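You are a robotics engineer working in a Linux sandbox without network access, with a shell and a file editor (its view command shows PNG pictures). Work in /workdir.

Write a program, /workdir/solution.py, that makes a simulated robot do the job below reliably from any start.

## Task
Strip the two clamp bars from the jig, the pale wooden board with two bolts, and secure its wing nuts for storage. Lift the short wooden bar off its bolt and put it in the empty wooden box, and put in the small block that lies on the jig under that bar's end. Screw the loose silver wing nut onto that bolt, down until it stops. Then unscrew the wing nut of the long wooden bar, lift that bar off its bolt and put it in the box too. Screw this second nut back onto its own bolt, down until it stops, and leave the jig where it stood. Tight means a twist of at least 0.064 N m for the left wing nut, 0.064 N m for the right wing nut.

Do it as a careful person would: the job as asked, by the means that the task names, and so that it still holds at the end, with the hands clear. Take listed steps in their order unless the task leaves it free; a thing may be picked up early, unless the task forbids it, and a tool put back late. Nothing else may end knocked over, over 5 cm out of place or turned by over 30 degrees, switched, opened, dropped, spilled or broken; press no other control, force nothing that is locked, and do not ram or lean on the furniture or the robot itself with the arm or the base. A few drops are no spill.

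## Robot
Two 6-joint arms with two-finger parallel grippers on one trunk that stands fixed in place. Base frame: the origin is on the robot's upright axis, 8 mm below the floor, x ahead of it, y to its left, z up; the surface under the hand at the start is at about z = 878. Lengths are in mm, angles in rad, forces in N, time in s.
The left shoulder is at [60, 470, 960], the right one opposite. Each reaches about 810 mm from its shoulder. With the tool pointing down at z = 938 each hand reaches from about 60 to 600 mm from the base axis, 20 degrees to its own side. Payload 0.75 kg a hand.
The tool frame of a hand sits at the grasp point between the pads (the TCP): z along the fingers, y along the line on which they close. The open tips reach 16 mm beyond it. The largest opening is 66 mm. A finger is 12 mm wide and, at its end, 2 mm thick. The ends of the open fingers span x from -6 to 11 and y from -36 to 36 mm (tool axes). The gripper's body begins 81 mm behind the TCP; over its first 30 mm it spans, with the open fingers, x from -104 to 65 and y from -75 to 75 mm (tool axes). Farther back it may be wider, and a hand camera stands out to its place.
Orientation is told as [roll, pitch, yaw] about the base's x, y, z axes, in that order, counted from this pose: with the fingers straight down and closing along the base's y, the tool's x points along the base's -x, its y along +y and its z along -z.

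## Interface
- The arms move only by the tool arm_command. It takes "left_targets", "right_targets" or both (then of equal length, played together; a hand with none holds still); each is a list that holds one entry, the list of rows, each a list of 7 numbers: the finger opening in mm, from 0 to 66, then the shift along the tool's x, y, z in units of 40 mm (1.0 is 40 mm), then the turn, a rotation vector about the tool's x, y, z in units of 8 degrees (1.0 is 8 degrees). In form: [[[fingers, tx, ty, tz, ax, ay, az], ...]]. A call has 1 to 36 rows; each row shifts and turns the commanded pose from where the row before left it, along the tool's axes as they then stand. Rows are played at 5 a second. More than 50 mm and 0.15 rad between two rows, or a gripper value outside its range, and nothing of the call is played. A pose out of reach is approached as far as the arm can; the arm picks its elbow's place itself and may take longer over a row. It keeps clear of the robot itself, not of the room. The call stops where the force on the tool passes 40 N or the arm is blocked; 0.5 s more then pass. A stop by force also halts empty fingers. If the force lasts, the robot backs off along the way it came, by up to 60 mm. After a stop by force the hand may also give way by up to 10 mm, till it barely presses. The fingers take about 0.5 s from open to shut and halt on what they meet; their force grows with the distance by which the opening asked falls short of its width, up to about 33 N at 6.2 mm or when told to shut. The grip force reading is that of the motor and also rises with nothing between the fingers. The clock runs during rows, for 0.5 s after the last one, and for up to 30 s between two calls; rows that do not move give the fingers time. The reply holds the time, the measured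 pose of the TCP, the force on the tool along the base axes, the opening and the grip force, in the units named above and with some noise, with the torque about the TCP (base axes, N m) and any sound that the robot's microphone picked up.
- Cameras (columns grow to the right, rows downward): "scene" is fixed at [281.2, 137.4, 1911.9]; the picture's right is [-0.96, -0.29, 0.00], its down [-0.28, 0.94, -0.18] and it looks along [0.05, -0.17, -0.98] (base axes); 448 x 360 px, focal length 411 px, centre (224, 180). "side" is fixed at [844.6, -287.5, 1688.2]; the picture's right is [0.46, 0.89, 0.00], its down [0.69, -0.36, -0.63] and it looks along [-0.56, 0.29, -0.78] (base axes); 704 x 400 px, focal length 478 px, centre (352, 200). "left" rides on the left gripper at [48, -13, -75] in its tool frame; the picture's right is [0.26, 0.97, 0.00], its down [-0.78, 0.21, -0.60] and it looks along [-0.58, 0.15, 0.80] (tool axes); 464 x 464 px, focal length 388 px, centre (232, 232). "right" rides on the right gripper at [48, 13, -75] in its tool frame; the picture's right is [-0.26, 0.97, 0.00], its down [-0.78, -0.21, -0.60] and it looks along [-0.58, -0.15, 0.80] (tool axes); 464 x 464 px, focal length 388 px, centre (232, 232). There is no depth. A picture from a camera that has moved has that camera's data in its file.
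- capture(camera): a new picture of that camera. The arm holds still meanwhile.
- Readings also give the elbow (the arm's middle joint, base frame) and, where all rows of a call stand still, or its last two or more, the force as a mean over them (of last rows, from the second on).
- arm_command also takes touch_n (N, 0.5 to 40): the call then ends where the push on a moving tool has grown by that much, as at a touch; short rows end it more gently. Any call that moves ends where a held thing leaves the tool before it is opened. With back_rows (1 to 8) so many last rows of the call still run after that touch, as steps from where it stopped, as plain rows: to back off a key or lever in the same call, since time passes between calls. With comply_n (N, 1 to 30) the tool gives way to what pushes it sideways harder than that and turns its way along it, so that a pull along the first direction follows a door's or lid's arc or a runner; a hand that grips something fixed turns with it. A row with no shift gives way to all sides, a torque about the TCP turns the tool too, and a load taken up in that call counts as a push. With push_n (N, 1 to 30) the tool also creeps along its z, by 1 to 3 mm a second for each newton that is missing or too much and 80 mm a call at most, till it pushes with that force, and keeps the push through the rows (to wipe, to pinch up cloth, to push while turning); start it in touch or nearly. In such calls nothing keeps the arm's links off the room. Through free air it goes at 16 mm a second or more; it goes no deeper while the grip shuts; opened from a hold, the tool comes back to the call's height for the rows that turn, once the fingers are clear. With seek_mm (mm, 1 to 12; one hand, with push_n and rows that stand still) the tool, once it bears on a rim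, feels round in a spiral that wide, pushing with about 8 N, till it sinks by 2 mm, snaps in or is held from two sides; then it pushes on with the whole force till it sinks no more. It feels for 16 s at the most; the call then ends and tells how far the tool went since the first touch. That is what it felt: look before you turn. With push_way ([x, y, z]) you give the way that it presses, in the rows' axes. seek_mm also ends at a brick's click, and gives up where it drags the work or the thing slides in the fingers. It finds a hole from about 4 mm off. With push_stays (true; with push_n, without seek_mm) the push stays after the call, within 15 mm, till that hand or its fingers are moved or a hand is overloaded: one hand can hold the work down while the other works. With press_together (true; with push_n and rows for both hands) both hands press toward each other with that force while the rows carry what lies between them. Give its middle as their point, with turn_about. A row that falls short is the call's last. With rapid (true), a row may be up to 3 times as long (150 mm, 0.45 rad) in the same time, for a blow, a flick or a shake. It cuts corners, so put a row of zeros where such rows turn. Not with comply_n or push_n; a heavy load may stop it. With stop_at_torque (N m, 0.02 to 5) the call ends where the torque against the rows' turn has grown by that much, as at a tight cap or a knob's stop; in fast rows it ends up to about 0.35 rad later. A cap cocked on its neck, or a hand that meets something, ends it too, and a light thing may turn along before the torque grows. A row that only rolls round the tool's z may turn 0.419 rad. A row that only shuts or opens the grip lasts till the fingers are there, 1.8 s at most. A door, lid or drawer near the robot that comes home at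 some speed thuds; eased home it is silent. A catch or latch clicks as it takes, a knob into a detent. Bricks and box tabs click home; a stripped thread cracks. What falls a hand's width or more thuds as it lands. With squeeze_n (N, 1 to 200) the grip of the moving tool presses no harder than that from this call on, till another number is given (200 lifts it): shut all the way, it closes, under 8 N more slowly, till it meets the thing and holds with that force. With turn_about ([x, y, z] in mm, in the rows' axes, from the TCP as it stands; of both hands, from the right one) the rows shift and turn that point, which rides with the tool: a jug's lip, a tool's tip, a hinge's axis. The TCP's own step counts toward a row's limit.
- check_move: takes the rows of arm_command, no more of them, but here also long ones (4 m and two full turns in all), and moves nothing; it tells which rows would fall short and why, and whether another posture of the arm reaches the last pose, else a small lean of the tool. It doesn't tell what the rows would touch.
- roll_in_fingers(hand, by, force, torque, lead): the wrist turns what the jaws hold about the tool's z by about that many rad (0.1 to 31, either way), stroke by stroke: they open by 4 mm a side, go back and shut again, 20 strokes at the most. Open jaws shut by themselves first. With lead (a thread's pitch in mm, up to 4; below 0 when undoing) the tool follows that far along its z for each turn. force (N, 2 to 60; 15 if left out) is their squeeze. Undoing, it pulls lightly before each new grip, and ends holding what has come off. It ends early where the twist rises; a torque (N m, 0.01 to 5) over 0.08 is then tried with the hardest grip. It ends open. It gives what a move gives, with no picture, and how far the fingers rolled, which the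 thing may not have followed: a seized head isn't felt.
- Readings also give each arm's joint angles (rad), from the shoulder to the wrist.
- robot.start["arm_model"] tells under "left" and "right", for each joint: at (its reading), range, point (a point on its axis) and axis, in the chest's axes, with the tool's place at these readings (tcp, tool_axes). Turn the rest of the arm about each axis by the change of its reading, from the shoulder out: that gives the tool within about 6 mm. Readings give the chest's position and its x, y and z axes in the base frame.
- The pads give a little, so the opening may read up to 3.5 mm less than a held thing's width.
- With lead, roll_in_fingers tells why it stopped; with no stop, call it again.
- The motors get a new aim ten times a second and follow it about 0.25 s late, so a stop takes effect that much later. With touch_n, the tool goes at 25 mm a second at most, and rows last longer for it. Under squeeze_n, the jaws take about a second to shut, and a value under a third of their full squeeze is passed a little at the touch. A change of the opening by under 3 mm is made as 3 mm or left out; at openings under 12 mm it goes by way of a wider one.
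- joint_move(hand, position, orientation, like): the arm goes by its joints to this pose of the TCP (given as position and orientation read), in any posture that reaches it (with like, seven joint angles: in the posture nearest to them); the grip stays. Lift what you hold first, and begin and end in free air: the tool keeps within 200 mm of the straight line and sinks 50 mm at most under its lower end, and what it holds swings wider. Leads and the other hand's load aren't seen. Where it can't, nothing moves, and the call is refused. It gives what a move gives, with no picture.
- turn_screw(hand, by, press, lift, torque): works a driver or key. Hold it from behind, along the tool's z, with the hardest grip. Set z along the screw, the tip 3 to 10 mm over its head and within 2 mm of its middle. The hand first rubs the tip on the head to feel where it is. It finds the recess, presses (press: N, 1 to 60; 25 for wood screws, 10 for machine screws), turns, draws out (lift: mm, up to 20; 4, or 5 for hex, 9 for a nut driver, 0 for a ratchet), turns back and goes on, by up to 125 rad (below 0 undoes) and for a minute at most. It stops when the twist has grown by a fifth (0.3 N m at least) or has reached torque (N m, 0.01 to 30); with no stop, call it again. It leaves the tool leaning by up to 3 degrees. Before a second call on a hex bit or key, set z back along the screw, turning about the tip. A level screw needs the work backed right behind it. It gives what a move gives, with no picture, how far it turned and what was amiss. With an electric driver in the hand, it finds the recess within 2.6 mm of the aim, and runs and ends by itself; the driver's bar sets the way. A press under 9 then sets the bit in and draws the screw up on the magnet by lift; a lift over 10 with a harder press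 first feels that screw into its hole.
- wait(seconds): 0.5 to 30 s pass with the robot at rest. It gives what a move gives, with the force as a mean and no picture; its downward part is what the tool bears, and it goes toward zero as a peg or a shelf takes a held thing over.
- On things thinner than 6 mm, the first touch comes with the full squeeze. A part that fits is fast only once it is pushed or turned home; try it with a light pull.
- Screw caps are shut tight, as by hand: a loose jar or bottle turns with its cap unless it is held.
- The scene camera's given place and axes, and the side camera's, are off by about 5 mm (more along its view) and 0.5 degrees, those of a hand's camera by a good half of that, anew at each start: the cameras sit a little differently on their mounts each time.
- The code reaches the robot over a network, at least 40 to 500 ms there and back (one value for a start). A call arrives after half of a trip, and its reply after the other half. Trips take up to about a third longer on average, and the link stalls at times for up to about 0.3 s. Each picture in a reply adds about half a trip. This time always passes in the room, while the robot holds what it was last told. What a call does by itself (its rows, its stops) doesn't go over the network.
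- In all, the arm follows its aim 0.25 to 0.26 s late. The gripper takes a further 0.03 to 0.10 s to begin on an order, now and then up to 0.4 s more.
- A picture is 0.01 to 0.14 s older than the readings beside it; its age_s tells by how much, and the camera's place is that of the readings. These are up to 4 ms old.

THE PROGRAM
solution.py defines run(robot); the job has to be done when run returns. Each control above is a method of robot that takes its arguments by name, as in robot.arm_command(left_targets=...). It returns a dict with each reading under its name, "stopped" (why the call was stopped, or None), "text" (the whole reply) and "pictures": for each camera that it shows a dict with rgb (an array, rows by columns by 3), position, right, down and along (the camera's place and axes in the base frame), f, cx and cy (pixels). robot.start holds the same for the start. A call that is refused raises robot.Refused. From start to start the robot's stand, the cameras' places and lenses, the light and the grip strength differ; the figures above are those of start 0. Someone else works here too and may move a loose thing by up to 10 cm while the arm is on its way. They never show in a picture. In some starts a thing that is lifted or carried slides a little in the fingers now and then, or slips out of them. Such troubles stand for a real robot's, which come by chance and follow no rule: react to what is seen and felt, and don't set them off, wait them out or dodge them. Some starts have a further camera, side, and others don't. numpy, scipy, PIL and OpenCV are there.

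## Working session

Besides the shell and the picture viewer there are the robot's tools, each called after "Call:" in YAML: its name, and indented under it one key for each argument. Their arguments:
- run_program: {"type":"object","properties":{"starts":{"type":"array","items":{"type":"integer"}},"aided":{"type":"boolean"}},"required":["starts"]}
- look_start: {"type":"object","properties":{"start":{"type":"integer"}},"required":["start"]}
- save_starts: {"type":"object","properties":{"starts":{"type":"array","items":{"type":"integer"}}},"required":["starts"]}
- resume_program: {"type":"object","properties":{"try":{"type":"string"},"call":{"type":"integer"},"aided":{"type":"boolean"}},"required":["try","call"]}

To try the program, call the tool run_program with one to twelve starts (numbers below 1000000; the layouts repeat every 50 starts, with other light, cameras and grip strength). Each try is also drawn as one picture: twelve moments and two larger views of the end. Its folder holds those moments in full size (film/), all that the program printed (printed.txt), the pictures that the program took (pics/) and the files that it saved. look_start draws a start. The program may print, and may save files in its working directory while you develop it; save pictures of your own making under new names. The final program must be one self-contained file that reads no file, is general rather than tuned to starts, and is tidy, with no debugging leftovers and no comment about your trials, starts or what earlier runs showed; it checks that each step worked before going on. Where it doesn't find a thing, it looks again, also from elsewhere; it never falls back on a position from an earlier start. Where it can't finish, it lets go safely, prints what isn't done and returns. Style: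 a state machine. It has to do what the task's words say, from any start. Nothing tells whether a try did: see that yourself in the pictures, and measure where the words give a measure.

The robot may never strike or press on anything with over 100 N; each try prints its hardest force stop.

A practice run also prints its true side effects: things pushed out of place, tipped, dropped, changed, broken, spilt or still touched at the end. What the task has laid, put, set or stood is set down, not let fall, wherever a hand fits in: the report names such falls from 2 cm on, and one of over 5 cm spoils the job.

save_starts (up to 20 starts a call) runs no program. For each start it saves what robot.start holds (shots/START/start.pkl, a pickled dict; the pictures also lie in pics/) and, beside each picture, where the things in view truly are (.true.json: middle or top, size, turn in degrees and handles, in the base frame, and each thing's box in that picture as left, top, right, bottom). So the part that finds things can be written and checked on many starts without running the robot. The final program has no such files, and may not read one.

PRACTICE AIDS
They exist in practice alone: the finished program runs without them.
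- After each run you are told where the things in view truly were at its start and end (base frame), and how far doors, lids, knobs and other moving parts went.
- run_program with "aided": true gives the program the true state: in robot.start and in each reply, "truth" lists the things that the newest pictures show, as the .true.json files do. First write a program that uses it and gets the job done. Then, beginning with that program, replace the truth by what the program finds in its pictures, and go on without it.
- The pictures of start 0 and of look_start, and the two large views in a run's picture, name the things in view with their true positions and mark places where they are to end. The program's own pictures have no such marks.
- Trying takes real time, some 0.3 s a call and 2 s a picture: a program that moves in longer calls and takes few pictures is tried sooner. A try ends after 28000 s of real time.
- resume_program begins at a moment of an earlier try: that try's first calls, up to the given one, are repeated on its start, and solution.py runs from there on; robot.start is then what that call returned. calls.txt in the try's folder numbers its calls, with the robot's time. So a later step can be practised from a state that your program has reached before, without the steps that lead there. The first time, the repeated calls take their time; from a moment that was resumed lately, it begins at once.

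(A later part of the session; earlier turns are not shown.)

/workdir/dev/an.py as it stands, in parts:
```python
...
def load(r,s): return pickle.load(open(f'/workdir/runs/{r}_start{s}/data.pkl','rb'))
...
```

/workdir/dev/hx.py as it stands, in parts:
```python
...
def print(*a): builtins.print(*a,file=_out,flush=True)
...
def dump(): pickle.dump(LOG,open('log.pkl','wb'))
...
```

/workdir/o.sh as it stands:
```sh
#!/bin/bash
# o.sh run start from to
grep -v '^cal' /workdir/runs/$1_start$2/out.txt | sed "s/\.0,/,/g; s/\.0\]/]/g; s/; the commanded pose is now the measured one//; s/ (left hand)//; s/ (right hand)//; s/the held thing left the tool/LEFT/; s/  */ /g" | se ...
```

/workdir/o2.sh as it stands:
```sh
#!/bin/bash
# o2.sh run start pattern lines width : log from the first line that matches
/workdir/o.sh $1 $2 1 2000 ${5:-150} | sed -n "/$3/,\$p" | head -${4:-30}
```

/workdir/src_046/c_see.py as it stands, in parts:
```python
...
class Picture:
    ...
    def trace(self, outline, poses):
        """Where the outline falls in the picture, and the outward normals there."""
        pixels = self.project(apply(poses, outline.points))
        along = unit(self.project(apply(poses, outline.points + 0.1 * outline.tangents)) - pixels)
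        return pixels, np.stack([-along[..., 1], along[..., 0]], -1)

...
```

```bash
cd /workdir && cat src/d_arm.py
```

```text
# ---------------------------------------------------------------- arms

JOINTS = [0, 1, 3, 4, 5, 6]
TOOL_DOWN = np.diag([-1.0, 1.0, -1.0])
WRIST = np.array([0.0, 0.0, -200.0])        # the wrist's centre in the tool's frame
EASY_REACH, FULL_REACH = 580.0, 597.0       # from the shoulder to the wrist's centre
ROLL_LIMIT = 2.9
OPEN, FULL_SQUEEZE = 66.0, 200.0
ROW_SHIFT, ROW_TURN, ROWS_PER_CALL = 40.0, np.radians(8), 36
FRICTION = np.array([0.002, 0.019, 0.005, 0, 0, 0])     # how far a joint's aim must lead it before it moves


class Setback(Exception):
    """A step did not work out; the state machine decides how to go on."""


class Missing(Setback):
    """A thing is not where it was thought to be, and has to be looked for."""

    def __init__(self, thing, message):
        super().__init__(message)
        self.thing = thing


class Chain:
    """The kinematics of one arm."""

    def __init__(self, model, chest):
        self.rest = np.array(model["at"])[JOINTS]
        self.points = np.array(model["point"])[JOINTS] + chest
        self.axes = unit(np.array(model["axis"])[JOINTS])
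        self.tool = pose(np.array(model["tcp"]) + chest,
                         Rotation.from_matrix(np.array(model["tool_axes"]).T).as_matrix())

    def forward(self, joints):
        """The tool's pose, and how it moves with each joint."""
        link, points, axes = np.eye(4), [], []
        for point, axis, rotation in zip(self.points, self.axes, turn(self.axes * (joints - self.rest)[:, None])):
            points.append(apply(link, point))
            axes.append(link[:3, :3] @ axis)
            link = link @ pose(point - rotation @ point, rotation)
        tool = link @ self.tool
        return tool, np.vstack([np.cross(axes, tool[:3, 3] - points).T, np.transpose(axes)])

    def solve(self, target, joints):
        """The joint angles near the given ones that bring the tool closest to the target."""
        joints = np.array(joints, float)
        for _ in range(40):
            tool, slopes = self.forward(joints)
            change = np.linalg.solve(slopes, step_between(tool, target))
            joints += change * min(1.0, 0.3 / max(abs(change).max(), 1e-9))
            joints[2] = max(joints[2], 0.3)
            if abs(change).max() < 1e-5:
                break
        return joints


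class Arm:
    """Moves one hand to true poses, in spite of its readings' errors and its joints' friction."""

    def __init__(self, robot, side):
        start = robot.start
        self.robot, self.side = robot, side
        self.mirror = 1 if side == "left" else -1
        self.chain = Chain(start["arm_model"][side], np.array(start["chest position"]))
        self.read(start)
        self.forget_errors()
        self.aim_axes = self.reading[:3, :3]
        self.slack = np.zeros(6)            # where each joint's aim stands within its friction, -1 to 1
        self.asked_opening = OPEN
        self.told_mount = inverse(self.reading) @ Picture(start["pictures"][side]).camera
        self.mount = camera_mount(side)
        self.mount_spread = np.diag([3.0, 3.0, 3.0, 0.004, 0.004, 0.004]) ** 2

    def forget_errors(self):
        """Takes the errors of the six joint readings, and of the arm's place, as unknown."""
        self.errors = np.zeros(9)
        spread = np.diag(np.r_[np.radians([1.5, 1.0, 1.0, 3.5, 3.0, 2.5]), 10, 10, 10]) ** 2
        tip = np.c_[self.chain.forward(self.joints)[1][:3], np.zeros((3, 3))]
        self.error_spread = np.linalg.inv(np.linalg.inv(spread) + tip.T @ tip / 8.0 ** 2)

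    def read(self, reply):
        self.reading = pose(reply[self.side + "_position"],
                            Rotation.from_euler("xyz", reply[self.side + "_orientation"]).as_matrix() @ TOOL_DOWN)
        self.joints = self.chain.solve(self.reading, np.array(reply[self.side + "_joint angles"])[JOINTS])
        self.twist = np.array(reply[self.side + "_moment"]) @ self.reading[:3, 2]
        self.opening = reply[self.side + "_opening"]
        self.reply = reply

    def tool_at(self, joints):
        return pose(self.errors[6:]) @ self.chain.forward(joints + self.errors[:6])[0]

    @property
    def tool(self):
        return self.tool_at(self.joints)

    @property
    def shoulder(self):
        return self.chain.points[1] + self.errors[6:]

    @property
    def spin(self):
        """How far the last joint has turned the tool clockwise."""
        return -self.mirror * self.joints[5]

    @property
    def downward(self):
        """The way down, in the tool's axes."""
        return (-self.reading[2, :3]).tolist()

    def stretch(self, tools):
        return np.linalg.norm(tools[..., :3, 3] + tools[..., :3, :3] @ WRIST - self.shoulder, axis=-1)

    def outward(self, point):
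        return unit((point - self.shoulder) * (1, 1, 0))

    def roll_for(self, tools):
        """About where the last joint stands for these poses of the tool."""
        outward = self.outward(tools[..., :3, 3] + tools[..., :3, :3] @ WRIST)
        across = np.cross(UP, outward)
        angle = np.arctan2(-(tools[..., :3, 0] * across).sum(-1), (tools[..., :3, 1] * across).sum(-1))
        return wrap(self.mirror * angle - self.errors[5])

    def reaches(self, tools, rise):
        """Whether the arm takes these poses with ease, and can rise from them."""
        inward = -(tools[..., :3, 2] * self.outward(tools[..., :3, 3])).sum(-1)
        return ((self.stretch(raised(tools, rise)) < EASY_REACH + 5) & (inward < 0.5)
                & (abs(self.roll_for(tools)) < ROLL_LIMIT - 0.5))

    def joints_for(self, target):
        outward = self.outward(apply(target, WRIST))
        guess = np.array([-self.mirror * np.arctan2(outward[1], outward[0]), 0.4, 1.1, 0, 1.5, self.roll_for(target)])
        joints = self.chain.solve(pose(-self.errors[6:]) @ target, guess + self.errors[:6]) - self.errors[:6]
        joints[5] = np.clip(wrap(joints[5]), -ROLL_LIMIT, ROLL_LIMIT)
        return joints

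    def upright(self, point, spin=0.0, axis=UP):
        """The tool's pose at a point, pointing against an axis, with about this spin."""
        across = unit(np.cross(axis, self.outward(point)))
        level = pose(point, np.column_stack([np.cross(axis, across), across, -axis]))
        return level @ flat_pose(0, 0, 0, spin - self.mirror * self.errors[5])

    def leaned(self, tool, pivot=None, reach=EASY_REACH):
        """The pose, leaned toward the shoulder about a point by as much as the arm's reach asks."""
        pivot = tool[:3, 3] if pivot is None else pivot
        axis = np.cross(self.outward(pivot), UP)
        for angle in np.radians(np.arange(0, 60, 0.5)):
            result = pose(pivot, turn(axis * angle)) @ pose(-pivot) @ tool
            if self.stretch(result) <= reach:
                break
        return result

    def send(self, rows, **options):
        """Plays rows of (opening, shift, turn), in mm and rad. Tells why they were stopped, if they were."""
        for first in range(0, len(rows), ROWS_PER_CALL):
            part = np.array(rows[first:first + ROWS_PER_CALL], float)
            scaled = part / np.r_[1, [ROW_SHIFT] * 3, [ROW_TURN] * 3]
            self.read(self.robot.arm_command(**{self.side + "_targets": [scaled.tolist()]}, **options))
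            self.asked_opening = part[-1, 0]
            for row in part:
                self.aim_axes = self.aim_axes @ turn(row[4:])
            if self.reply["stopped"] or "out of reach" in self.reply["text"]:
                self.aim_axes = self.reading[:3, :3]
                self.slack[:] = 0
                return self.reply["stopped"] or "out of reach"
        return None

    def follow(self, path, opening=None, rest=1, **options):
        """Leads the joints along a path, each ahead by its friction."""
        opening = self.asked_opening if opening is None else opening
        start, slack, last, aims = self.joints, self.slack.copy(), self.joints, []
        for joints in path:
            wanted = np.where(abs(joints - last) > 1e-4, np.sign(joints - last), slack)
            if abs(wanted - slack)[1] > 0.5:
                aims.append(last + (wanted - self.slack) * FRICTION)
            slack, last = wanted, joints
            aims.append(joints + (slack - self.slack) * FRICTION)
        lag = self.aim_axes @ self.reading[:3, :3].T
        rows, before = [], self.chain.forward(start)[0]
        for aim in aims:
            step = step_between(before, self.chain.forward(aim)[0])
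            parts = int(max(np.linalg.norm(step[:3]) / ROW_SHIFT, np.linalg.norm(step[3:]) / ROW_TURN)) + 1
            for part in [step / parts] * parts:
                rows.append([opening, *(part[:3] @ lag @ before[:3, :3]), *(part[3:] @ before[:3, :3])])
                before = nudged(before, part)
        stopped = self.send(rows + [[opening] + [0] * 6] * rest, **options)
        if not stopped:
            moved = self.joints - start
            stuck = self.slack + (aims[-1] - self.joints) / np.maximum(FRICTION, 1e-3)
            self.slack = np.where(abs(moved) > 0.02, slack, np.clip(stuck, -1, 1))
        return stopped

    def path(self, start, goal, pace, rate=0.12):
        """Joint angles that take the wrist along a straight line, by at most pace mm and rate rad a step."""
        before, after = (self.chain.forward(joints)[0] for joints in (start, goal))
        first, last = apply(before, WRIST), apply(after, WRIST)
        swing = abs(goal - start)
        shift = max(np.linalg.norm(last - first), np.linalg.norm((after - before)[:3, 3]))
        angle = np.hypot(swing[5] + swing[0], 1.2 * np.linalg.norm((after - before)[:3, 2]))
        count = int(max(shift / pace, angle / rate)) + 1
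        path = []
        for share in np.arange(1, count + 1) / count:
            joints = start + share * (goal - start)
            tool = self.chain.forward(joints)[0]
            tool[:3, 3] += first + share * (last - first) - apply(tool, WRIST)
            path.append(self.chain.solve(tool, joints))
        return path

    def move(self, target, opening=None, pace=35.0, **options):
        """Goes straight to a true pose."""
        return self.follow(self.path(self.joints, self.joints_for(target), pace), opening, **options)

    def lower(self, target, sideways=0.8):
        """Comes down the last stretch to a pose, and corrects what the fingertips are still off by."""
        for _ in range(3):
            if self.move(target, pace=8.0) or (self.tool - target)[2, 3] < 1.5:
                break
        self.ease()
        tip = apply(target, UP * FINGERTIP)
        for _ in range(2):
            if np.hypot(*apply(inverse(self.tool), tip)[:2]) > sideways:
                self.trim(tip, FINGERTIP)

    def ease(self):
        """Takes back most of the lead that the shoulder's aim has, so that the hand does not creep on."""
        change = np.zeros(6)
        change[1] = -0.6 * self.slack[1] * FRICTION[1]
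        step = inverse(self.chain.forward(self.joints)[0]) @ self.chain.forward(self.joints + change)[0]
        self.send([[self.asked_opening, *step[:3, 3], *turn_vector(step[:3, :3])]])
        self.slack[1] *= 0.4

    def settle(self, target, sideways, lengthways, tries):
        """Corrects the tool's pose until it is within these distances of the target."""
        for _ in range(tries):
            miss = step_between(self.tool, target)
            local = miss[:3] @ target[:3, :3]
            if np.hypot(*local[:2]) < sideways and abs(local[2]) < lengthways and np.linalg.norm(miss[3:]) < 0.03:
                return
            if np.linalg.norm(miss[:3]) > 8 or np.linalg.norm(miss[3:]) > 0.022:
                stopped = self.move(target, pace=15.0)
            else:
                weights, free, change = np.array([1, 1, 1, 40, 40, 100.0]), [0, 2, 3, 4, 5], np.zeros(6)
                slopes = self.chain.forward(self.joints + self.errors[:6])[1][:, free]
                change[free] = np.linalg.lstsq(slopes * weights[:, None], miss * weights, rcond=None)[0]
                stopped = self.follow([self.joints + change])
            if stopped:
                return

    def trim(self, point, reach):
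        """Brings the tool's axis onto a point that lies this far beyond the TCP, by the joints that do not stick."""
        tool = self.tool
        slopes = self.chain.forward(self.joints + self.errors[:6])[1][:, [0, 3, 4]]
        shifts = tool[:3, :2].T @ (slopes[:3] + np.cross(slopes[3:].T, tool[:3, 2] * reach).T)
        miss = apply(inverse(tool), point)[:2]
        change = np.zeros(6)
        change[[0, 3, 4]] = np.linalg.lstsq(np.vstack([shifts, 30 * slopes[3:]]), np.r_[miss, 0, 0, 0], rcond=None)[0]
        self.follow([self.joints + change], rest=0)

    def dip_row(self, depth, opening):
        """A row that moves the aim along the tool's axis by the elbow alone, which sticks less than the shoulder."""
        tool, slopes = self.chain.forward(self.joints)
        change = np.zeros(6)
        change[2:] = np.linalg.solve(np.vstack([tool[:3, 2] @ slopes[:3, 2:], slopes[3:, 2:]]), [depth, 0, 0, 0])
        return [opening, *(tool[:3, :3].T @ slopes[:3] @ change), 0, 0, 0]

    def roll_rows(self, angle, opening, advance=0.0, rate=0.41):
        """Rows that turn the tool about its own axis; above 0 is clockwise as seen from behind it."""
        count = int(abs(angle) / rate) + 1
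        return [[opening, 0, 0, advance / count, 0, 0, angle / count]] * count

    def grip(self, opening):
        self.send([[opening] + [0] * 6] * 2, squeeze_n=FULL_SQUEEZE)

    def look(self):
        """A picture from this hand, with the camera at its true pose and the fingers masked."""
        picture = Picture(self.robot.capture(camera=self.side)["pictures"][self.side])
        self.reading = picture.camera @ inverse(self.told_mount)
        self.joints = self.chain.solve(self.reading, self.joints)
        return self.place_camera(picture)

    def place_camera(self, picture):
        picture.camera = self.tool @ self.mount
        picture.covered[:] = 0
        for body in finger_bodies(self.opening):
            picture.cover(apply(self.tool, body))
        return picture

    def calibrate_mount(self, picture):
        """Finds how the camera sits on the hand, from the fingers that it shows."""
        picture.covered[:] = 0
        tool = self.tool
        lever = doubt_about(tool, np.ones(3), np.ones(3), pose(picture.camera[:3, 3], tool[:3, :3]))
        fit = Fit(picture, finger_edges(self.opening), tool, lever @ np.linalg.cholesky(self.mount_spread), 0.04)
        fit.search((5, 3, 2, 1), 600).polish()
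        if fit.support > 0.5:
            self.mount = inverse(fit.pose) @ picture.camera
            spread = np.linalg.solve(lever, np.linalg.solve(lever, fit.spread).T)
            self.mount_spread = spread + np.diag([0.2, 0.2, 0.2, 5e-4, 5e-4, 5e-4]) ** 2
        self.place_camera(picture)
        return fit.support > 0.5

    def calibrate_joints(self, picture, solids, landmark):
        """Finds the errors of the joint readings, from a thing whose pose is taken as known."""
        def effect():
            lever = doubt_about(landmark, np.ones(3), np.ones(3), pose(self.tool[:3, 3]))
            return -lever @ np.c_[self.chain.forward(self.joints + self.errors[:6])[1], np.eye(6)[:, :3]]

        noise = np.diag([1.0, 1.0, 1.0, 0.003, 0.003, 0.004]) ** 2
        doubt = np.linalg.cholesky(effect() @ self.error_spread @ effect().T + 4 * noise)
        best = Fit(picture, solids, landmark, doubt, 0.08)
        for share in 1.0, 1.0, 0.5, 0.25:
            fit = Fit(picture, solids, best.pose, share * doubt, 0.08).search((12, 8, 5, 3, 2, 1), 2000)
            best = max(best, fit.polish((5, 3, 2, 1.5)), key=lambda fit: fit.merit)
        fit = Fit(picture, solids, best.pose, doubt, 0.08).polish()
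        if fit.support < 0.5 or fit.seen < 0.3:
            return False
        seen, prior = inverse(picture.camera) @ fit.pose, self.errors
        for _ in range(3):
            slopes = effect()
            expected = slopes @ self.error_spread @ slopes.T + noise + fit.spread
            gain = self.error_spread @ slopes.T @ np.linalg.inv(expected)
            miss = step_between(landmark, self.tool @ self.mount @ seen)
            self.errors = prior + gain @ (miss + slopes @ (self.errors - prior))
        self.error_spread = self.error_spread - gain @ slopes @ self.error_spread
        self.place_camera(picture)
        return True

    def facing(self, point, distance, axes):
        """A pose with about these axes, from which the camera has a point in the clear part of its picture."""
        sight = apply(self.mount, distance * unit(np.array([0.0, -0.28, 1.0])))
        return self.leaned(pose(point, axes) @ pose(-sight), point)

    def view_pose(self, point, distance, bearing=None):
        """A pose for looking down at a point, along a bearing or else away from the shoulder."""
        if bearing is None:
            return self.facing(point, distance, self.upright(point)[:3, :3])
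        ahead = TOOL_DOWN @ self.mount[:3, 2]
        return self.facing(point, distance, turn(UP * (bearing - np.arctan2(ahead[1], ahead[0]))) @ TOOL_DOWN)

    @property
    def parked(self):
        return self.upright(self.shoulder + (220, -self.mirror * 110, 150))
```

```bash
cd /workdir && grep -n "THREAD_END\b.*=\|PITCH" src/b_shape.py; sed -n 118,150p src/g_nuts.py; ls runs | sed 's/_start.*//' | uniq -c | tail -15; cat dev/hh.py | head -30
```

```text
106:BOLT_HEIGHT, PITCH = 54.9, 1.27
107:THREAD_TOP, THREAD_END = 54.0, 27.5     # the heights between which a nut runs
        arm = self.arm
        if not self.grasp(way):
            return False
        start = arm.spin
        angle = way * min(most, np.pi if way * start < SPIN - np.pi else np.pi / 2 - way * start)
        stopped = (arm.send([arm.dip_row(press, 0)])
                   or arm.send(arm.roll_rows(angle, 0, angle * LEAD, rate)))
        smooth = not stopped and arm.opening > HOLDS_TIPS
        self.let_go(way, start, press)
        return smooth

    def run_to(self, goal, way):
        """Spins the nut along the free part of the thread, until it has passed a height.

        Its height is told by the count of its turns, and by what all pictures say of where it began.
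        """
        origins = [self.height - self.climb]
        while way * (np.median(origins) + self.climb - goal) > 0:
            self.centre(20 - way)
            if self.stroke(way) and way * (np.median(origins) + self.climb - goal) > 0:
                self.stroke(way)
            self.look()
            origins.append(self.height - self.climb)
            if abs(wrap(heading(self.bench.jig) - heading(self.jig_place))) > 0.35:
                raise Setback("the jig has turned with the nut")
            if way * (np.median(origins[-3:]) - np.median(origins)) > 3 or len(origins) > 60:
                raise Setback(f"the {self.nut.name} does not follow the thread")

    def feel(self, opening):
        """Turns the hand a short step clockwise, and tells the twist against it."""
        self.arm.send(self.arm.roll_rows(0.25, opening))
        return -self.arm.twist

     10 032
      7 033
      7 034
      9 035
      3 037
      2 038
     12 039
      1 040
      3 041
      2 042
     12 043
      1 044
      1 045
     12 046
     12 047
from hb import *
import re,collections
C=collections.Counter(); M=[]
for d in sorted(sum((glob.glob(f'/workdir/runs/{r}*') for r in sys.argv[1:]),[])):
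    run,s=d.split('/')[-1].split('_start')
    try: L=logs(run,s); TR=pickle.load(open(d+'/trace.pkl','rb'))
    except Exception: continue
    txt={int(m[1]):m[2] for l in open(d+'/out.txt') for m in [re.match(r'\s+(\d+) (again.*)',l)] if m}
    for i,x in enumerate(L):
        if x['tag'].startswith('see_again') and len(x['items'])>1:
            e=[e for e in TR if e['n']<=int(x['tag'].split(' c')[1])][-1]; T,k=x['items'][1]
            if 'pick' not in e['st'] or np.linalg.norm(e['tool'][:3,3]-T[:3,3])>62 or e['o']>60: continue
            J=x['items'][0][0]; onb=k in('short','long') and min(np.hypot(*(apply(inverse(J),T[:3,3])-b)[:2]) for b in BOLTS.values())<10
            C[k,onb,'NO' in txt[i]]+=1
            if 'NO' in txt[i] and k[0]!='n': print(run,s,i,onb,txt[i])
            if k in('short','long') and not onb:
                h=Fit(topic(x),[bore(3.75,UP*12)],T,doubt_about(T,(3,.5,.1),np.full(3,1e-3)),.05).search((3,2,1),200).polish(); M.append(round(h.merit,2))
                if h.merit<.45: print('hole',run,s,i,f'{h.merit:.2f} v{h.seen:.1f}',txt[i])
print(sorted(C.items())); print(sorted(M))
```

```bash
cd /workdir && cat > dev/tw2.py <<'EOF'
import pickle,sys,glob,numpy as np
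out=[]
for f in sorted(glob.glob('/workdir/runs/0[34]*/trace.pkl')):
    run=f.split('/')[3]
    if int(run[:3])<35: continue
    try: T=pickle.load(open(f,'rb'))
    except Exception: continue
    cur=None
    for e in T:
        if 'tighten' in e['st']:
            if cur is None: cur=dict(run=run,idle=[],tw=[],yaw=[],z=[],f=[],stroke=[],k=0,h=[]); out.append(cur)
            if 'feel' in e['st']:
                if e['o']>40: cur['idle'].append(-e['tw'])
                else:
                    p=e['tool'][:3,3]
                    nm=min(('left wing nut','right wing nut'),key=lambda n:np.linalg.norm(e['things'][n][:3,3]-p) if e['things'][n] is not None else 1e9)
                    cur['nm']=nm; N=e['truth'][nm]; J=e['truth']['small parts jig']
                    if N is None or J is None: continue
                    cur['tw'].append(-e['tw']); cur['yaw'].append(N['yaw']-J['yaw']); cur['z'].append(N['centre'][2]-J['centre'][2]); cur['f'].append(e['f']); cur['stroke'].append(cur['k'])
                    cur['h'].append((np.linalg.inv(e['jig'])@e['things'][nm])[2,3])
            elif 'grasp' in e['st']: cur['k']+=1
        else: cur=None
pickle.dump(out,open('/tmp/tw.pkl','wb'))
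print(len(out))
for c in out[-30:]:
    s=''
    for i,t in enumerate(c['tw']):
        if i==0 or c['stroke'][i]!=c['stroke'][i-1]: s+=f" |h{c['h'][i]:.1f}|"
        s+=f' {100*t:.0f}'
    print(c['run'][9:],c['nm'][0],f"i{100*np.mean(c['idle']):.1f}",s)
EOF
python dev/tw2.py
```

```text
89
570 r i1.6  |h29.6| 8 1 6 3 2 7 6 6 3 7 4 8 |h29.3| 4 6 9 6 8 6 4 4 1 5 4 3 |h28.6| 1 6 5 5 2 9 6 3 3 -1 2 1 |h28.0| 2 2 7 6 1 7 3 5 8 7 7 -0 |h27.5| 6 1 2 4 7 10 17 16 16
570 l i1.9  |h29.5| 5 5 3 7 4 4 2 5 3 6 8 4 |h28.9| 4 1 0 3 6 6 5 9 6 4 5 4 |h28.2| 3 6 6 7 4 1 4 4 4 3 5 3 |h27.4| 3 8 6 2 7 4 4 4 2 6 2 2 |h26.9| 4 9 9 17 16 18
573 r i1.1  |h29.0| 5 2 3 3 5 2 0 3 4 8 4 5 |h28.3| 2 4 7 3 3 6 4 2 4 5 0 4 |h27.9| 8 3 -4 5 2 4 5 3 5 6 6 2 |h26.7| 1 7 8 7 4 4 13 12 14 12
573 l i0.9  |h28.6| 5 6 7 7 6 5 5 5 1 4 3 5 |h28.2| 4 3 3 3 5 5 8 6 2 7 3 3 |h27.3| 2 4 -1 9 3 2 3 2 6 0 5 3 |h27.1| 3 4 3 5 6 9 15 16 17
585 r i1.2  |h28.8| 5 7 3 3 5 6 6 2 1 4 8 3 |h28.3| 3 4 2 3 3 4 -2 5 5 -0 2 7 |h27.6| 10 7 4 5 4 4 3 1 4 7 7 5 |h27.1| 6 2 5 2 2 1 5 13 15 16 15
585 l i2.5  |h29.3| 8 6 5 4 8 6 4 5 6 6 6 6 |h28.9| 7 6 3 4 6 1 2 7 3 5 5 7 |h28.3| 5 7 6 2 6 8 4 6 2 1 5 7 |h28.1| 6 4 6 4 3 4 2 5 4 6 16 17 |h27.4| 15 16
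324 r i2.9  |h28.8| 2 5 3 1 5 4 5 8 2 8 2 7 |h28.2| 6 8 3 3 6 2 4 5 5 4 1 4 |h27.9| 4 1 5 3 6 1 4 4 5 5 6 5 |h27.4| 5 11 7 5 5 13 15 18 13
324 l i2.6  |h29.2| -1 -2 -1 5 5 5 3 6 5 8 4 6 |h28.4| 1 5 2 1 -1 2 5 -4 4 3 -1 -1 |h27.8| 3 5 0 1 3 4 -1 -3 2 3 2 -1 |h27.4| 3 7 5 5 7 2 -0 8 5 8 |h26.5| 1 8 11 13 16 15
506 r i1.3  |h28.9| 4 0 2 1 2 2 1 2 6 2 5 4 |h28.0| 4 3 4 5 2 3 4 2 1 3 1 2 |h27.7| 4 4 2 6 7 3 5 1 3 5 2 2 |h27.0| 4 4 6 9 16 14 17
506 l i2.7  |h29.4| 6 7 5 4 7 1 2 5 7 1 3 5 |h28.5| 5 9 4 2 -0 7 -1 1 8 5 4 6 |h28.0| 7 10 7 0 8 8 5 8 3 2 5 5 |h27.4| 4 6 3 1 4 3 7 2 7 9 6 4 |h26.8| 9 2 6 3 8 12 7 17 14 19
601 r i1.1  |h28.8| 3 -2 -4 -0 -1 9 1 7 9 11 4 4 |h28.4| -0 -1 7 2 5 6 2 9 4 6 7 -1 |h28.0| 3 2 2 6 8 7 -3 8 8 5 3 4 |h27.4| 3 -1 2 7 6 8 3 7 4 -2 1 4 |h27.3| 7 5 -2 2 1 12 16 14 16
601 l i1.1  |h29.5| 4 6 6 7 3 3 8 8 12 9 7 4 |h29.1| -2 -0 0 12 5 9 6 2 8 10 8 8 |h28.9| 3 8 -3 -6 2 -0 1 -4 -5 -2 7 7 |h27.7| -4 3 7 -1 10 6 -2 1 1 -5 8 -2 |h27.4| 6 6 5 7 6 2 -4 8 -2 2 4 13 |h26.6| 18 13 11
603 r i2.0  |h28.9| 5 -2 5 5 2 7 3 0 9 1 -3 5 |h27.9| 9 7 1 6 3 7 4 -2 -4 7 5 7 |h27.3| 7 2 3 9 2 3 5 7 -1 6 4 5 |h27.2| 5 8 5 5 7 14 17 19
603 l i0.4  |h29.1| 7 3 0 4 3 -1 6 5 1 8 7 6 |h28.8| 10 3 11 13 8 8 10
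607 r i0.9  |h28.6| -1 3 1 2 -1 2 4 2 4 1 7 4 |h28.5| 0 1 1 4 2 1 1 1 -0 4 4 6 |h27.4| -2 9 4 3 5 5 6 3 11 15 14 14
607 l i3.1  |h29.2| 3 -0 1 2 6 4 -1 2 2 -0 2 2 |h28.6| -3 6 4 2 4 -0 12 3 5 5 -1 3 |h28.1| 3 5 3 -4 -0 2 1 6 -1 8 3 5 |h27.2| 5 3 -1 2 8 6 4 3 3 4 13 15 |h26.8| 19 13
613 r i2.2  |h29.8| 7 -3 5 0 7 1 -2 4 6 7 -1 5 |h28.6| 5 7 4 6 4 3 5 4 1 7 1 9 |h28.2| 5 4 3 -0 7 1 3 0 1 4 1 4 |h27.6| 5 -0 8 4 4 10 2 4 2 6 -0 2 |h27.3| 4 2 4 2 6 8 10 18 10 20
613 l i2.0  |h29.4| -2 -3 7 3 -3 9 -1 4 -1 10 6 2 |h28.9| 9 -1 8 2 1 6 6 5 2 7 2 3 |h28.5| 4 5 2 9 4 -1 6 5 4 8 2 7 |h27.8| 15 1 9 2 4 1 7 -1 0 3 10 5 |h27.2| -0 1 8 7 6 1 2 5 3 8 3 4 |h27.1| -1 0 9 1 7 12 13 16 17
616 r i1.0  |h29.3| -2 1 3 2 3 4 3 4 8 -0 6 1 |h28.4| 3 5 2 2 6 0 5 3 0 1 2 1 |h27.7| 2 2 4 7 0 4 4 7 7 5 6 5 |h26.9| -0 6 3 8 4 5 3 7 7 19 19
616 l i2.4  |h29.4| 6 4 3 5 4 4 7 3 2 -1 6 3 |h28.9| 3 -2 2 2 0 6 4 2 5 0 4 7 |h28.5| 5 4 7 3 4 5 5 2 0 5 3 6 |h28.1| 5 2 3 3 -1 3 7 7 4 6 3 3 |h27.3| 6 1 4 3 1 4 9 14 14 16 16
619 r i1.5  |h29.1| 5 6 -1 3 4 4 4 4 6 5 -1 6 |h28.6| 3 5 3 4 6 5 1 3 3 2 1 3 |h27.9| 2 4 3 3 -1 4 -0 -1 5 4 -0 2 |h27.3| -0 4 2 2 4 4 2 11 18 17 17
619 l i0.6  |h29.3| 3 2 -0 3 5 5 6 -1 5 5 6 2 |h28.7| 5 1 6 5 3 4 3 8 7 6 3 1 |h28.0| 5 6 5 5 6 0 3 1 3 0 0 3 |h27.6| 2 6 8 7 6 8 5 8 5 3 3 4 |h26.8| 2 6 6 7 3 14 12 18
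621 r i2.9  |h29.1| -1 2 4 3 6 0 5 -3 5 -2 6 6 |h28.7| -2 3 1 2 2 3 8 -0 5 -1 4 3 |h27.8| 4 3 6 1 3 -2 3 6 0 4 3 0 |h27.3| 3 2 6 -2 6 6 6 1 3 11 14 17 |h26.7| 14 11
621 l i1.4  |h29.3| 7 -0 6 -2 6 7 10 -0 6 7 9 5 |h28.4| 2 7 6 6 1 -3 9 0 10 6 8 4 |h27.7| -2 7 5 7 1 6 8 -1 4 -0 8 3 |h27.3| 2 5 5 7 0 7 9 9 6 -3 10 14 |h26.6| 8 13 24
622 r i1.3  |h28.7| 4 4 2 2 -1 3 2 1 5 -1 5 3 |h27.8| 7 4 6 2 2 2 4 2 4 1 5 7 |h27.2| 6 1 8 1 4 3 1 3 1 9 17 14 |h26.8| 15
622 l i-0.3  |h29.0| 5 6 3 6 8 7 -2 3 3 -5 -0 8 |h28.1| 3 1 0 5 2 -1 -0 7 -0 -1 6 7 |h28.3| 3 1 5 2 7 5 6 6 -0 -1 8 7 |h26.9| 2 0 -5 4 3 4 4 2 2 2 5 12 |h26.5| 12 14 18
625 r i1.2  |h28.9| 3 3 0 2 8 -1 5 3 5 5 5 2 |h28.3| 5 -2 2 -1 4 2 6 1 0 1 3 3 |h27.7| 6 3 2 5 6 -2 3 4 1 8 2 6 |h27.3| 5 5 6 5 -0 9 13 15 13 13
625 l i1.1  |h29.8| 7 1 4 4 3 6 6 7 2 2 4 4 |h28.7| 4 4 2 6 8 7 3 5 5 5 6 4 |h28.1| 9 3 5 3 4 2 1 10 5 3 6 3 |h27.3| -1 0 3 7 -2 1 3 9 6 5 5 5 |h26.6| 1 8 6 5 10 16 14 18
640 r i2.2  |h29.7| 2 3 7 6 2 3 2 5 6 2 4 2 |h28.6| 7 4 1 2 2 5 2 2 -0 4 7 2 |h27.5| 2 2 3 8 3 3 4 2 1 5 5 2 |h27.2| 2 5 6 0 4 11 9 14 11 11 13
640 l i1.0  |h29.0| 3 8 2 10 3 10 -1 5 5 4 5 3 |h28.4| 3 6 3 5 5 -1 6 2 6 -0 7 6 |h27.9| 3 2 -2 4 1 4 2 5 1 2 4 5 |h27.5| 1 5 2 0 5 0 6 6 3 3 7 15 |h26.5| 23 10
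```

```bash
cd /workdir && for d in runs/040* runs/041* runs/042*; do echo "## $d"; tail -25 $d/out.txt | cut -c1-330; done | head -120
```

```text
## runs/040_start429
0 4/r236/z17 15/r237/z16 18/r226/z16 13/r198/z16 13/r168/z16 8/r139/z16 17.2 -111.0
  ! 16 720.9 ['stopped in row 2 (left hand): the held thing left the tool; the commanded pose is now the measured one']
1 9/r141/z14 1/r121/z15 25/r94/z14 23/r67/z14 14/r42/z14 20/r21/z14 2.0 -111.0
2 7/r21/z14 3/r21/z14 -7/r21/z14 -4/r21/z14 -3/r21/z14 0/r21/z14 0.0 -109.0
3 1/r23/z14 3/r23/z14 -2/r23/z14 7/r23/z14 5/r23/z14 6/r23/z14 0.0 -111.0
4 -6/r23/z14 -3/r23/z14 -8/r23/z14 -2/r23/z14 3/r23/z14 -1/r23/z14 0.0 -113.0
5 -6/r24/z14 4/r24/z14 -4/r24/z14 1/r24/z14 0/r24/z14 6/r24/z14 0.0 -114.0
6 -4/r23/z14 3/r23/z14 8/r23/z14 10/r23/z14 9/r23/z14 4/r23/z14 0.0 -114.0
7 9/r23/z14 0/r23/z14 1/r23/z14 -3/r23/z14 -3/r23/z14 5/r23/z14 0.0 -114.0
8 1/r23/z14 -1/r23/z14 6/r23/z14 -2/r23/z14 -5/r23/z14 4/r23/z14 0.0 -114.0
9 3/r23/z14 5/r23/z14 3/r23/z14 0/r23/z14 3/r23/z14 6/r23/z14 0.0 -114.0
10 -6/r23/z14 7/r23/z14 -2/r23/z14 3/r23/z14 -5/r23/z14 -2/r23/z14 0.0 -114.0
11 -3/r23/z14 0/r23/z14 -3/r23/z14 1/r23/z14 -5/r23/z14 5/r23/z14 0.0 -114.0
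12 -4/r23/z14 2/r23/z14 6/r23/z14 -5/r23/z14 5/r23/z14 -2/r23/z14 0.0 -114.0
13 3/r23/z14 7/r23/z14 6/r23/z14 5/r23/z14 9/r23/z14 0/r23/z14 0.0 -114.0
-1/r23/z14 {'name': 'right wing nut', 'centre': [370.0, 64.0, 909.0], 'size': [30.0, 17.0, 16.0], 'yaw': -91.0, 'tilt': 5, 'foot_top_z': [900.0, 919.0]}
## runs/041_start3
XX 3 18 13 21 13 21 19 18 8 10 10 15 12 | 28.2 r55 z14 [902.0, 920.0] h24.3 jig -3,2,0 y1 t5
  13 131/178  h23.7>23.6 T24 r245 t5 [-0.7  1.4 22.2]  jig -3,2,0 y1 t5
XX 4 24 14 14 26 22 21 13 10 13 11 11 13 | 28.2 r245 z14 [901.0, 920.0] h23.6 jig -3,2,0 y1 t5
  14 153/204  h23.0>23.6 T23 r75 t5 [-0.6 -1.2 18. ] Ltt jig -2,2,0 y1 t5
XX 5 14 11 23 11 11 13 14 24 14 19 14 17 | 28.2 r75 z13 [901.0, 919.0] h23.6 jig -2,2,0 y1 t5
  15 170/224  h23.0>22.7 T22 r265 t5 [-1.3 -1.5 19.1]  jig -3,3,0 y1 t5
XX 6 22 22 19 20 24 20 18 21 21 18 25 15 | 28.2 r265 z12 [900.0, 918.0] h22.7 jig -3,3,0 y1 t5
  16 187/244  h22.1>21.6 T22 r97 t5 [-0.6 -1.4 19.9]  jig -3,3,0 y1 t5
XX 7 19 15 15 16 22 23 17 21 15 17 23 16 | 28.2 r97 z12 [900.0, 918.0] h21.6 jig -3,3,0 y1 t5
  17 205/264  h21.0>21.1 T21 r287 t5 [-0.4 -1.2 20.4]  jig -3,3,0 y1 t5
XX 8 15 15 14 17 16 17 23 19 19 20 21 17 | 28.2 r287 z11 [899.0, 917.0] h21.1 jig -3,3,0 y1 t5
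  18 222/284  h20.5>20.7 T21 r117 t5 [-1.  -0.3 21. ]  jig -4,3,0 y1 t5
XX 9 15 10 11 13 12 21 20 15 20 20 22 20 | 28.2 r117 z11 [898.0, 917.0] h20.7 jig -4,3,0 y1 t5
  19 239/303  h20.1>20.5 T20 r307 t5 [-0.1 -1.4 21.3]  jig -2,3,0 y1 t5
XX 10 20 22 24 17 22 19 19 10 19 13 17 16 | 28.2 r307 z10 [898.0, 916.0] h20.5 jig -2,3,0 y1 t5
  20 257/324  h19.9>20.1 T19 r137 t5 [ 0.6 -1.1 21.5]  jig -3,3,0 y1 t5
XX 11 10 19 21 23 19 17 19 15 18 22 18 20 | 28.2 r137 z9 [897.0, 916.0] h20.1 jig -3,3,0 y1 t5
  21 274/343  h19.5>18.7 T19 r326 t5 [ 0.1 -0.8 23.2]  jig -3,3,0 y1 t5
XX 12 24 21 17 12 17 24 8 16 17 15 18 18 | 28.2 r326 z9 [896.0, 915.0] h18.7 jig -3,3,0 y1 t5
  22 297/370  h18.1>18.1 T18 r156 t5 [ 2.  -2.3 19.1] Lt jig -3,4,0 y1 t5
XX 13 25 22 21 11 11 23 15 9 16 12 12 23 | 28.2 r156 z8 [896.0, 915.0] h18.1 jig -3,4,0 y1 t5
  23 315/388  h17.5>18.0 T18 r347 t5 [-0.9 -0.5 20. ] t jig -2,3,0 y1 t5
XX 14 23 24 19 18 22 10 19 16 18 16 20 11 | 28.2 r347 z8 [895.0, 914.0] h18.0 jig -2,3,0 y1 t5
  24 330/406  h17.4>17.1 T17 r206 t5 [-1.3 -0.9 21.3]  jig -1,3,0 y0 t5
XX 15 19 25 16 22 17 11 13 14 12 16 | 28.2 r206 z7 [895.0, 913.0] h17.1 jig -1,3,0 y0 t5
## runs/041_start429
XX 3 14 17 10 14 10 9 16 20 5 15 16 19 | 26.4 r91 z14 [900.0, 918.0] h25.1 jig -2,3,0 y1 t5
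  13 131/169  h24.5>23.6 T24 r288 t5 [-1.3 -0.4 18.5] t jig -2,3,0 y1 t5
XX 4 15 12 18 14 17 13 19 10 17 17 17 7 | 26.6 r288 z14 [899.0, 918.0] h23.6 jig -2,3,0 y1 t5
  14 149/188  h23.0>23.2 T23 r118 t5 [-1.  -1.  20.2]  jig 0,2,0 y1 t5
XX 5 14 15 14 15 12 23 12 18 13 20 18 13 | 28.4 r118 z13 [899.0, 917.0] h23.2 jig 0,2,0 y1 t5
  15 166/207  h22.6>22.8 T22 r310 t5 [-0.7 -0.8 22.7]  jig -1,3,0 y1 t5
XX 6 18 14 21 14 21 16 17 23 15 12 15 10 | 28.4 r310 z12 [898.0, 917.0] h22.8 jig -1,3,0 y1 t5
  16 188/230  h22.2>21.7 T22 r145 t5 [ 0.2 -0.6 21.9] Lt jig -1,3,0 y1 t5
XX 7 20 13 19 16 20 11 21 17 16 18 15 20 | 28.0 r145 z12 [897.0, 916.0] h21.7 jig -1,3,0 y1 t5
  17 206/249  h21.1>21.7 T21 r337 t5 [ 0.5 -0.6 21.4]  jig -1,3,0 y1 t5
XX 8 12 12 15 15 22 15 17 9 12 13 14 13 | 28.4 r337 z11 [897.0, 916.0] h21.7 jig -1,3,0 y1 t5
  18 223/268  h21.1>21.1 T21 r172 t5 [ 1.  -0.4 21.8]  jig -2,3,0 y1 t5
XX 9 10 16 14 12 16 21 17 16 19 16 20 19 | 27.8 r172 z11 [896.0, 915.0] h21.1 jig -2,3,0 y1 t5
  19 241/285  h20.5>20.0 T20 r10 t5 [-2.3  0.2 22.2]  jig -1,3,0 y1 t5
XX 10 10 14 12 13 17 20 22 18 19 12 15 11 | 28.0 r10 z10 [896.0, 914.0] h20.0 jig -1,3,0 y1 t5
  20 262/308  h19.4>19.6 T20 r216 t5 [-0.9 -0.1 20.6] Lt jig -2,4,0 y1 t5
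XX 11 19 13 21 13 15 17 10 14 12 12 8 | 28.0 r216 z10 [895.0, 914.0] h19.6 jig -2,4,0 y1 t5
  21 280/328  h19.0>18.7 T19 r51 t5 [-1.4 -0.6 21.3]  jig -2,4,0 y1 t5
XX 12 19 18 19 13 19 18 19 14 9 19 5 14 | 28.0 r51 z9 [895.0, 913.0] h18.7 jig -2,4,0 y1 t5
  22 298/346  h18.1>18.2 T18 r247 t5 [-0.7 -0.8 21.2]  jig -2,4,0 y1 t5
XX 13 17 17 13 20 11 15 15 18 13 16 18 15 | 28.0 r247 z8 [894.0, 913.0] h18.2 jig -2,4,0 y1 t5
  23 316/366  h17.6>18.2 T18 r77 t5 [-0.5  0.3 23.1]  jig -2,4,0 y1 t5
XX 14 16 19 19 21 16 21 19 20 13 16 11 13 | 28.4 r77 z8 [894.0, 912.0] h18.2 jig -2,4,0 y1 t5
  24 336/388  h17.6>17.5 T17 r268 t5 [-1.8 -1.9 21.2] L jig -2,4,0 y1 t5
XX 15 15 15 15 12 19 11 19 20 17 14 13 17 | 28.4 r268 z7 [893.0, 911.0] h17.5 jig -2,4,0 y1 t5
## runs/041_start443
XX 3 21 11 13 11 13 16 11 17 10 17 15 13 | 28.1 r73 z14 [917.0, 935.0] h24.7 jig 2,1,0 y-1 t5
  13 137/222  h24.1>24.6 T23 r264 t5 [-1.3 -0.5 21.2]  jig 2,1,0 y-1 t5
XX 4 18 18 17 12 19 17 22 19 20 13 16 12 | 28.1 r264 z13 [916.0, 934.0] h24.6 jig 2,1,0 y-1 t5
  14 155/248  h24.0>23.2 T23 r96 t5 [-1.9 -0.8 22.8]  jig 2,1,0 y-1 t5
XX 5 16 20 21 17 22 18 17 14 21 20 17 17 | 28.1 r96 z13 [916.0, 934.0] h23.2 jig 2,1,0 y-1 t5
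  15 175/276  h22.6>22.7 T22 r288 t5 [ 0.3 -1.6 15.1] L jig 1,2,0 y-1 t5
XX 6 21 17 20 16 14 19 16 17 15 11 10 13 | 25.9 r288 z12 [915.0, 933.0] h22.7 jig 1,2,0 y-1 t5
  16 187/293  h22.3>22.6 T22 r234 t5 [-0.6 -0.6 13.4]  jig -1,3,0 y0 t5
XX 7 15 15 15 15 18 3 14 | 17.3 r234 z12 [915.0, 933.0] h22.6 jig -1,3,0 y0 t5
  17 212/329  h22.0>21.5 T21 r65 t5 [ 0.2 -1.6 23.6] Ltt jig -1,4,0 y0 t5
XX 8 13 12 17 15 11 10 17 12 16 17 19 17 | 28.1 r65 z11 [914.0, 933.0] h21.5 jig -1,4,0 y0 t5
  18 232/357  h20.9>21.2 T21 r257 t5 [-0.8 -2.1 14.8] L jig -3,5,0 y1 t5
XX 9 21 16 19 22 19 20 13 15 16 14 16 19 | 25.9 r257 z11 [914.0, 932.0] h21.2 jig -3,5,0 y1 t5
  19 254/388  h20.6>20.6 T20 r87 t5 [-2.  -3.5 21.2] Lt jig -3,5,0 y1 t5
XX 10 16 12 11 14 8 11 14 12 18 14 21 21 | 28.1 r87 z10 [913.0, 931.0] h20.6 jig -3,5,0 y1 t5
  20 272/414  h20.0>20.1 T20 r278 t5 [ 0.7  0.2 22.2] t jig -2,5,0 y0 t5
XX 11 14 21 13 13 16 18 12 21 14 22 16 10 | 28.1 r278 z10 [913.0, 931.0] h20.1 jig -2,5,0 y0 t5
  21 292/443  h19.5>19.2 T19 r114 t5 [ 1.  -2.7 14.2] L jig -4,6,0 y1 t5
XX 12 10 11 17 21 22 21 19 17 16 8 16 12 | 25.7 r114 z9 [912.0, 930.0] h19.2 jig -4,6,0 y1 t5
  22 315/476  h18.6>19.5 T18 r305 t5 [ 0.7 -0.9 19.1] Ltt jig -4,6,0 y1 t5
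XX 13 10 16 21 12 15 10 14 10 13 11 12 12 | 28.1 r305 z8 [911.0, 930.0] h19.5 jig -4,6,0 y1 t5
  23 332/500  h18.9>19.0 T18 r136 t5 [-0.3  0.3 20.9]  jig -5,6,0 y1 t5
XX 14 19 11 8 10 13 11 12 10 9 11 17 9 | 28.1 r136 z8 [910.0, 929.0] h19.0 jig -5,6,0 y1 t5
  24 350/526  h18.4>18.8 T17 r327 t5 [ 1.1 -1.5 20.3]  jig -3,6,0 y1 t5
XX 15 18 14 22 22 19 18 21 21 20 19 18 18 | 28.1 r327 z7 [910.0, 929.0] h18.8 jig -3,6,0 y1 t5
## runs/042_start429
XX idle 0.018 r0 z16 [902.0, 921.0] h26.5
  9 46/88  h26.6>26.6 T27 r34 t5 [-0.3 -0.2 20.8] L jig -1,2,0 y1 t5
  10 52/97  h26.8>27.2 T27 r73 t5 [-0.4  1.  19.6]  jig -1,2,0 y1 t5
  11 57/106  h27.9>27.1 T27 r254 t5 [-0.6 -0.4 21.2]  jig -1,2,0 y1 t5
XX up r254 z17 [903.0, 921.0]
  12 62/115  h27.8>27.5 T28 r74 t5 [-0.4 -0.7 21.5]  jig 0,2,0 y1 t5
XX up r74 z18 [904.0, 922.0]
  ! 70 142.5 ['fingers rolled: 0.489', 'strokes: 1', 'stopped: the grip shut on nothing']
  13 72/144  h27.5>28.2 T28 r71 t5 [ 1.5  0.1 16.5] Ltt jig -2,3,0 y1 t5
XX rif r71 z18 [904.0, 922.0] jig -2,3,0 y1 t5
  ! 75 156.3 ['fingers rolled: 2.496', 'strokes: 2']
  14 77/158  h28.2>28.0 T27 r289 t5 [ 0.5 -0.2 15.6]  jig 0,2,0 y1 t5
XX rif r289 z17 [903.0, 922.0] jig 0,2,0 y1 t5
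  ! 80 171.4 ['fingers rolled: 2.496', 'strokes: 2']
  15 82/173  h28.0>27.0 T27 r147 t5 [-0.9  0.5 15.7]  jig 0,2,0 y0 t5
XX rif r147 z17 [903.0, 921.0] jig 0,2,0 y0 t5
  ! 85 192.7 ['fingers rolled: 2.478', 'strokes: 2']
  16 87/194  h27.0>26.6 T26 r4 t5 [ 0.5  0.5 15.9]  jig 0,3,0 y1 t5
XX rif r4 z16 [902.0, 921.0] jig 0,3,0 y1 t5
  ! 90 212.4 ['fingers rolled: 0.489', 'strokes: 2', 'stopped: the twist at the wrist rose to the torque asked for']
  17 92/214  h26.6>26.8 T26 r1 t5 [ 0.6 -0.5 15.2]  jig -1,3,0 y1 t5
XX rif r1 z16 [902.0, 921.0] jig -1,3,0 y1 t5
  ! 95 232.8 ['fingers rolled: 0.593', 'strokes: 2', 'stopped: the twist at the wrist rose to the torque asked for']
  18 97/234  h26.8>26.9 T26 r351 t5 [ 1.6 -0.3 14.9]  jig -1,3,0 y1 t5
```

```bash
cd /workdir && cat > /tmp/an.py <<'EOF'
import pickle,numpy as np
D=pickle.load(open('/tmp/tw.pkl','rb'))
ac=[];rows=[]
for c in D:
    t=np.array(c['tw']); 
    if len(t)<20: print('short',c['run'],len(t),np.round(c['h'][-1:],1),c['z'][-1:]); continue
    fr=t[:-7]; x=fr-fr.mean()
    ac.append([x[:-k]@x[k:]/(x@x) for k in (1,2,3,4)])
    rows.append((np.mean(c['idle']),np.std(c['idle'],ddof=1),fr.mean(),fr.std(),t[-3:].mean()))
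print(np.mean(ac,0)); R=np.array(rows)*100
print(R.mean(0).round(1),R.std(0).round(1),R.min(0).round(1),R.max(0).round(1))
for c in D[-12:]:
    y=np.array(c['yaw']); d=(np.diff(y)+180)%360-180
    print(c['run'][9:],c['nm'][0],[f'{100*t:.0f}:{a:.0f}' for t,a in zip(c['tw'][-7:],d[-7:])],round(y[-1]%360))
EOF
python /tmp/an.py
```

```text
short 047_start603 19 [28.8] [18.0]
[-0.0045362   0.02191843 -0.0013636  -0.01394335]
[ 1.9  2.5  3.8  2.8 15.3] [1.  0.7 0.8 0.6 1.4] [-0.8  1.1  1.4  1.7 11.2] [ 4.4  5.2  6.1  4.7 18.7]
616 r ['4:-14', '5:-14', '3:-15', '7:-13', '7:-15', '19:-14', '19:-14'] 328
616 l ['1:-15', '4:-14', '9:-14', '14:-14', '14:-14', '16:-15', '16:-13'] 123
619 r ['4:-15', '4:-14', '2:-14', '11:-14', '18:-14', '17:-14', '17:-15'] 350
619 l ['6:-14', '6:-14', '7:-15', '3:-14', '14:-14', '12:-14', '18:-15'] 145
621 r ['1:-14', '3:-15', '11:-14', '14:-14', '17:-14', '14:-14', '11:-14'] 230
621 l ['6:-14', '-3:-14', '10:-14', '14:-14', '8:-14', '13:-14', '24:-14'] 113
622 r ['1:-14', '3:-14', '1:-15', '9:-14', '17:-14', '14:-14', '15:-12'] 249
622 l ['2:-15', '2:-14', '5:-14', '12:-14', '12:-12', '14:-14', '18:-14'] 128
625 r ['5:-15', '-0:-14', '9:-14', '13:-14', '15:-14', '13:-14', '13:-14'] 345
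625 l ['8:-14', '6:-15', '5:-14', '10:-14', '16:-14', '14:-14', '18:-15'] 133
640 r ['4:-15', '11:-14', '9:-13', '14:-15', '11:-14', '11:-14', '13:-15'] 39
640 l ['6:-13', '3:-15', '3:-14', '7:-14', '15:-14', '23:-13', '10:-14'] 150
```

```bash
cd /workdir && cat > /tmp/an2.py <<'EOF'
import pickle,numpy as np
D=[c for c in pickle.load(open('/tmp/tw.pkl','rb')) if len(c['tw'])>20]
rng=np.random.default_rng(0)
P=[(np.mean(c['tw'][:-7]),np.std(c['tw'][:-7])) for c in D]
for least in (5,8,10,12):
    bad=0;N=40000;over=[]
    m,s=np.array(P)[rng.integers(len(P),size=N)].T
    idle=m-0.02+rng.normal(size=N)*np.hypot(s/np.sqrt(10),0.005)
    x=m[:,None]+rng.normal(size=(N,48))*s[:,None]+np.repeat(rng.normal(size=(N,4))*0.007,12,1)
    y=rng.normal(0.15,0.017,size=(N,1))+rng.normal(size=(N,60))*s[:,None]
    z=np.c_[x,y]-idle[:,None]; C=np.c_[np.zeros(N),z.cumsum(1)]
    first=np.full(N,999)
    for e in range(least,109):
        n=np.arange(least,e+1); hit=((C[:,[e]]-C[:,e-n])/n>0.064+0.07/np.sqrt(n)).any(1)
        first=np.where(hit&(first==999),e,first)
    print(least,(first<=48).mean(),np.percentile(first-48,[1,50,99,99.9]))
EOF
python /tmp/an2.py; ./o2.sh 047 619 'FORCE' 8 220; echo; ./o2.sh 047 625 'not seen' 10 220
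```

```text
5 0.003375 [  2.   4.  14. 951.]
8 0.0019 [  3.   5.  17. 951.]
10 0.0012 [  3.   6.  16. 951.]
12 0.000925 [  4.   7.  16. 951.]

setback while trying to put the long bar in the box: the long bar is not seen to lie in the box
== 792/1176 real 1590 cpu 114 stow long bar
 73 jig m0.25 s0.94 v0.34 (3,9,-0.2 y1) jig 3,9,0 y2 t5
 74 lying long bar m0.36 s0.64 v0.79 ; m0.23 s0.48 v0.71 e-4,9,5 t14
 75 again long bar m0.38 s0.80 v0.68 e-4,7,4 t14
 76 again long bar m0.60 s0.93 v0.82 e-4,-3,4 t14
 77 again long bar m0.45 s0.71 v0.68 e-3,-5,2 t14
812/1220 picked long bar r 0.0 26.8 [-0.5 0. 18. ] jig 3,9,0 y2 t5
 78 held m0.37 s0.74 v0.63 [ 0.5 0.1 16.3] -1 e-6,-6,3 t2
821/1231 released; fell 15.0 believed 0.0 e-5,-5,4 t0 jig 3,9,0 y2 t5
```

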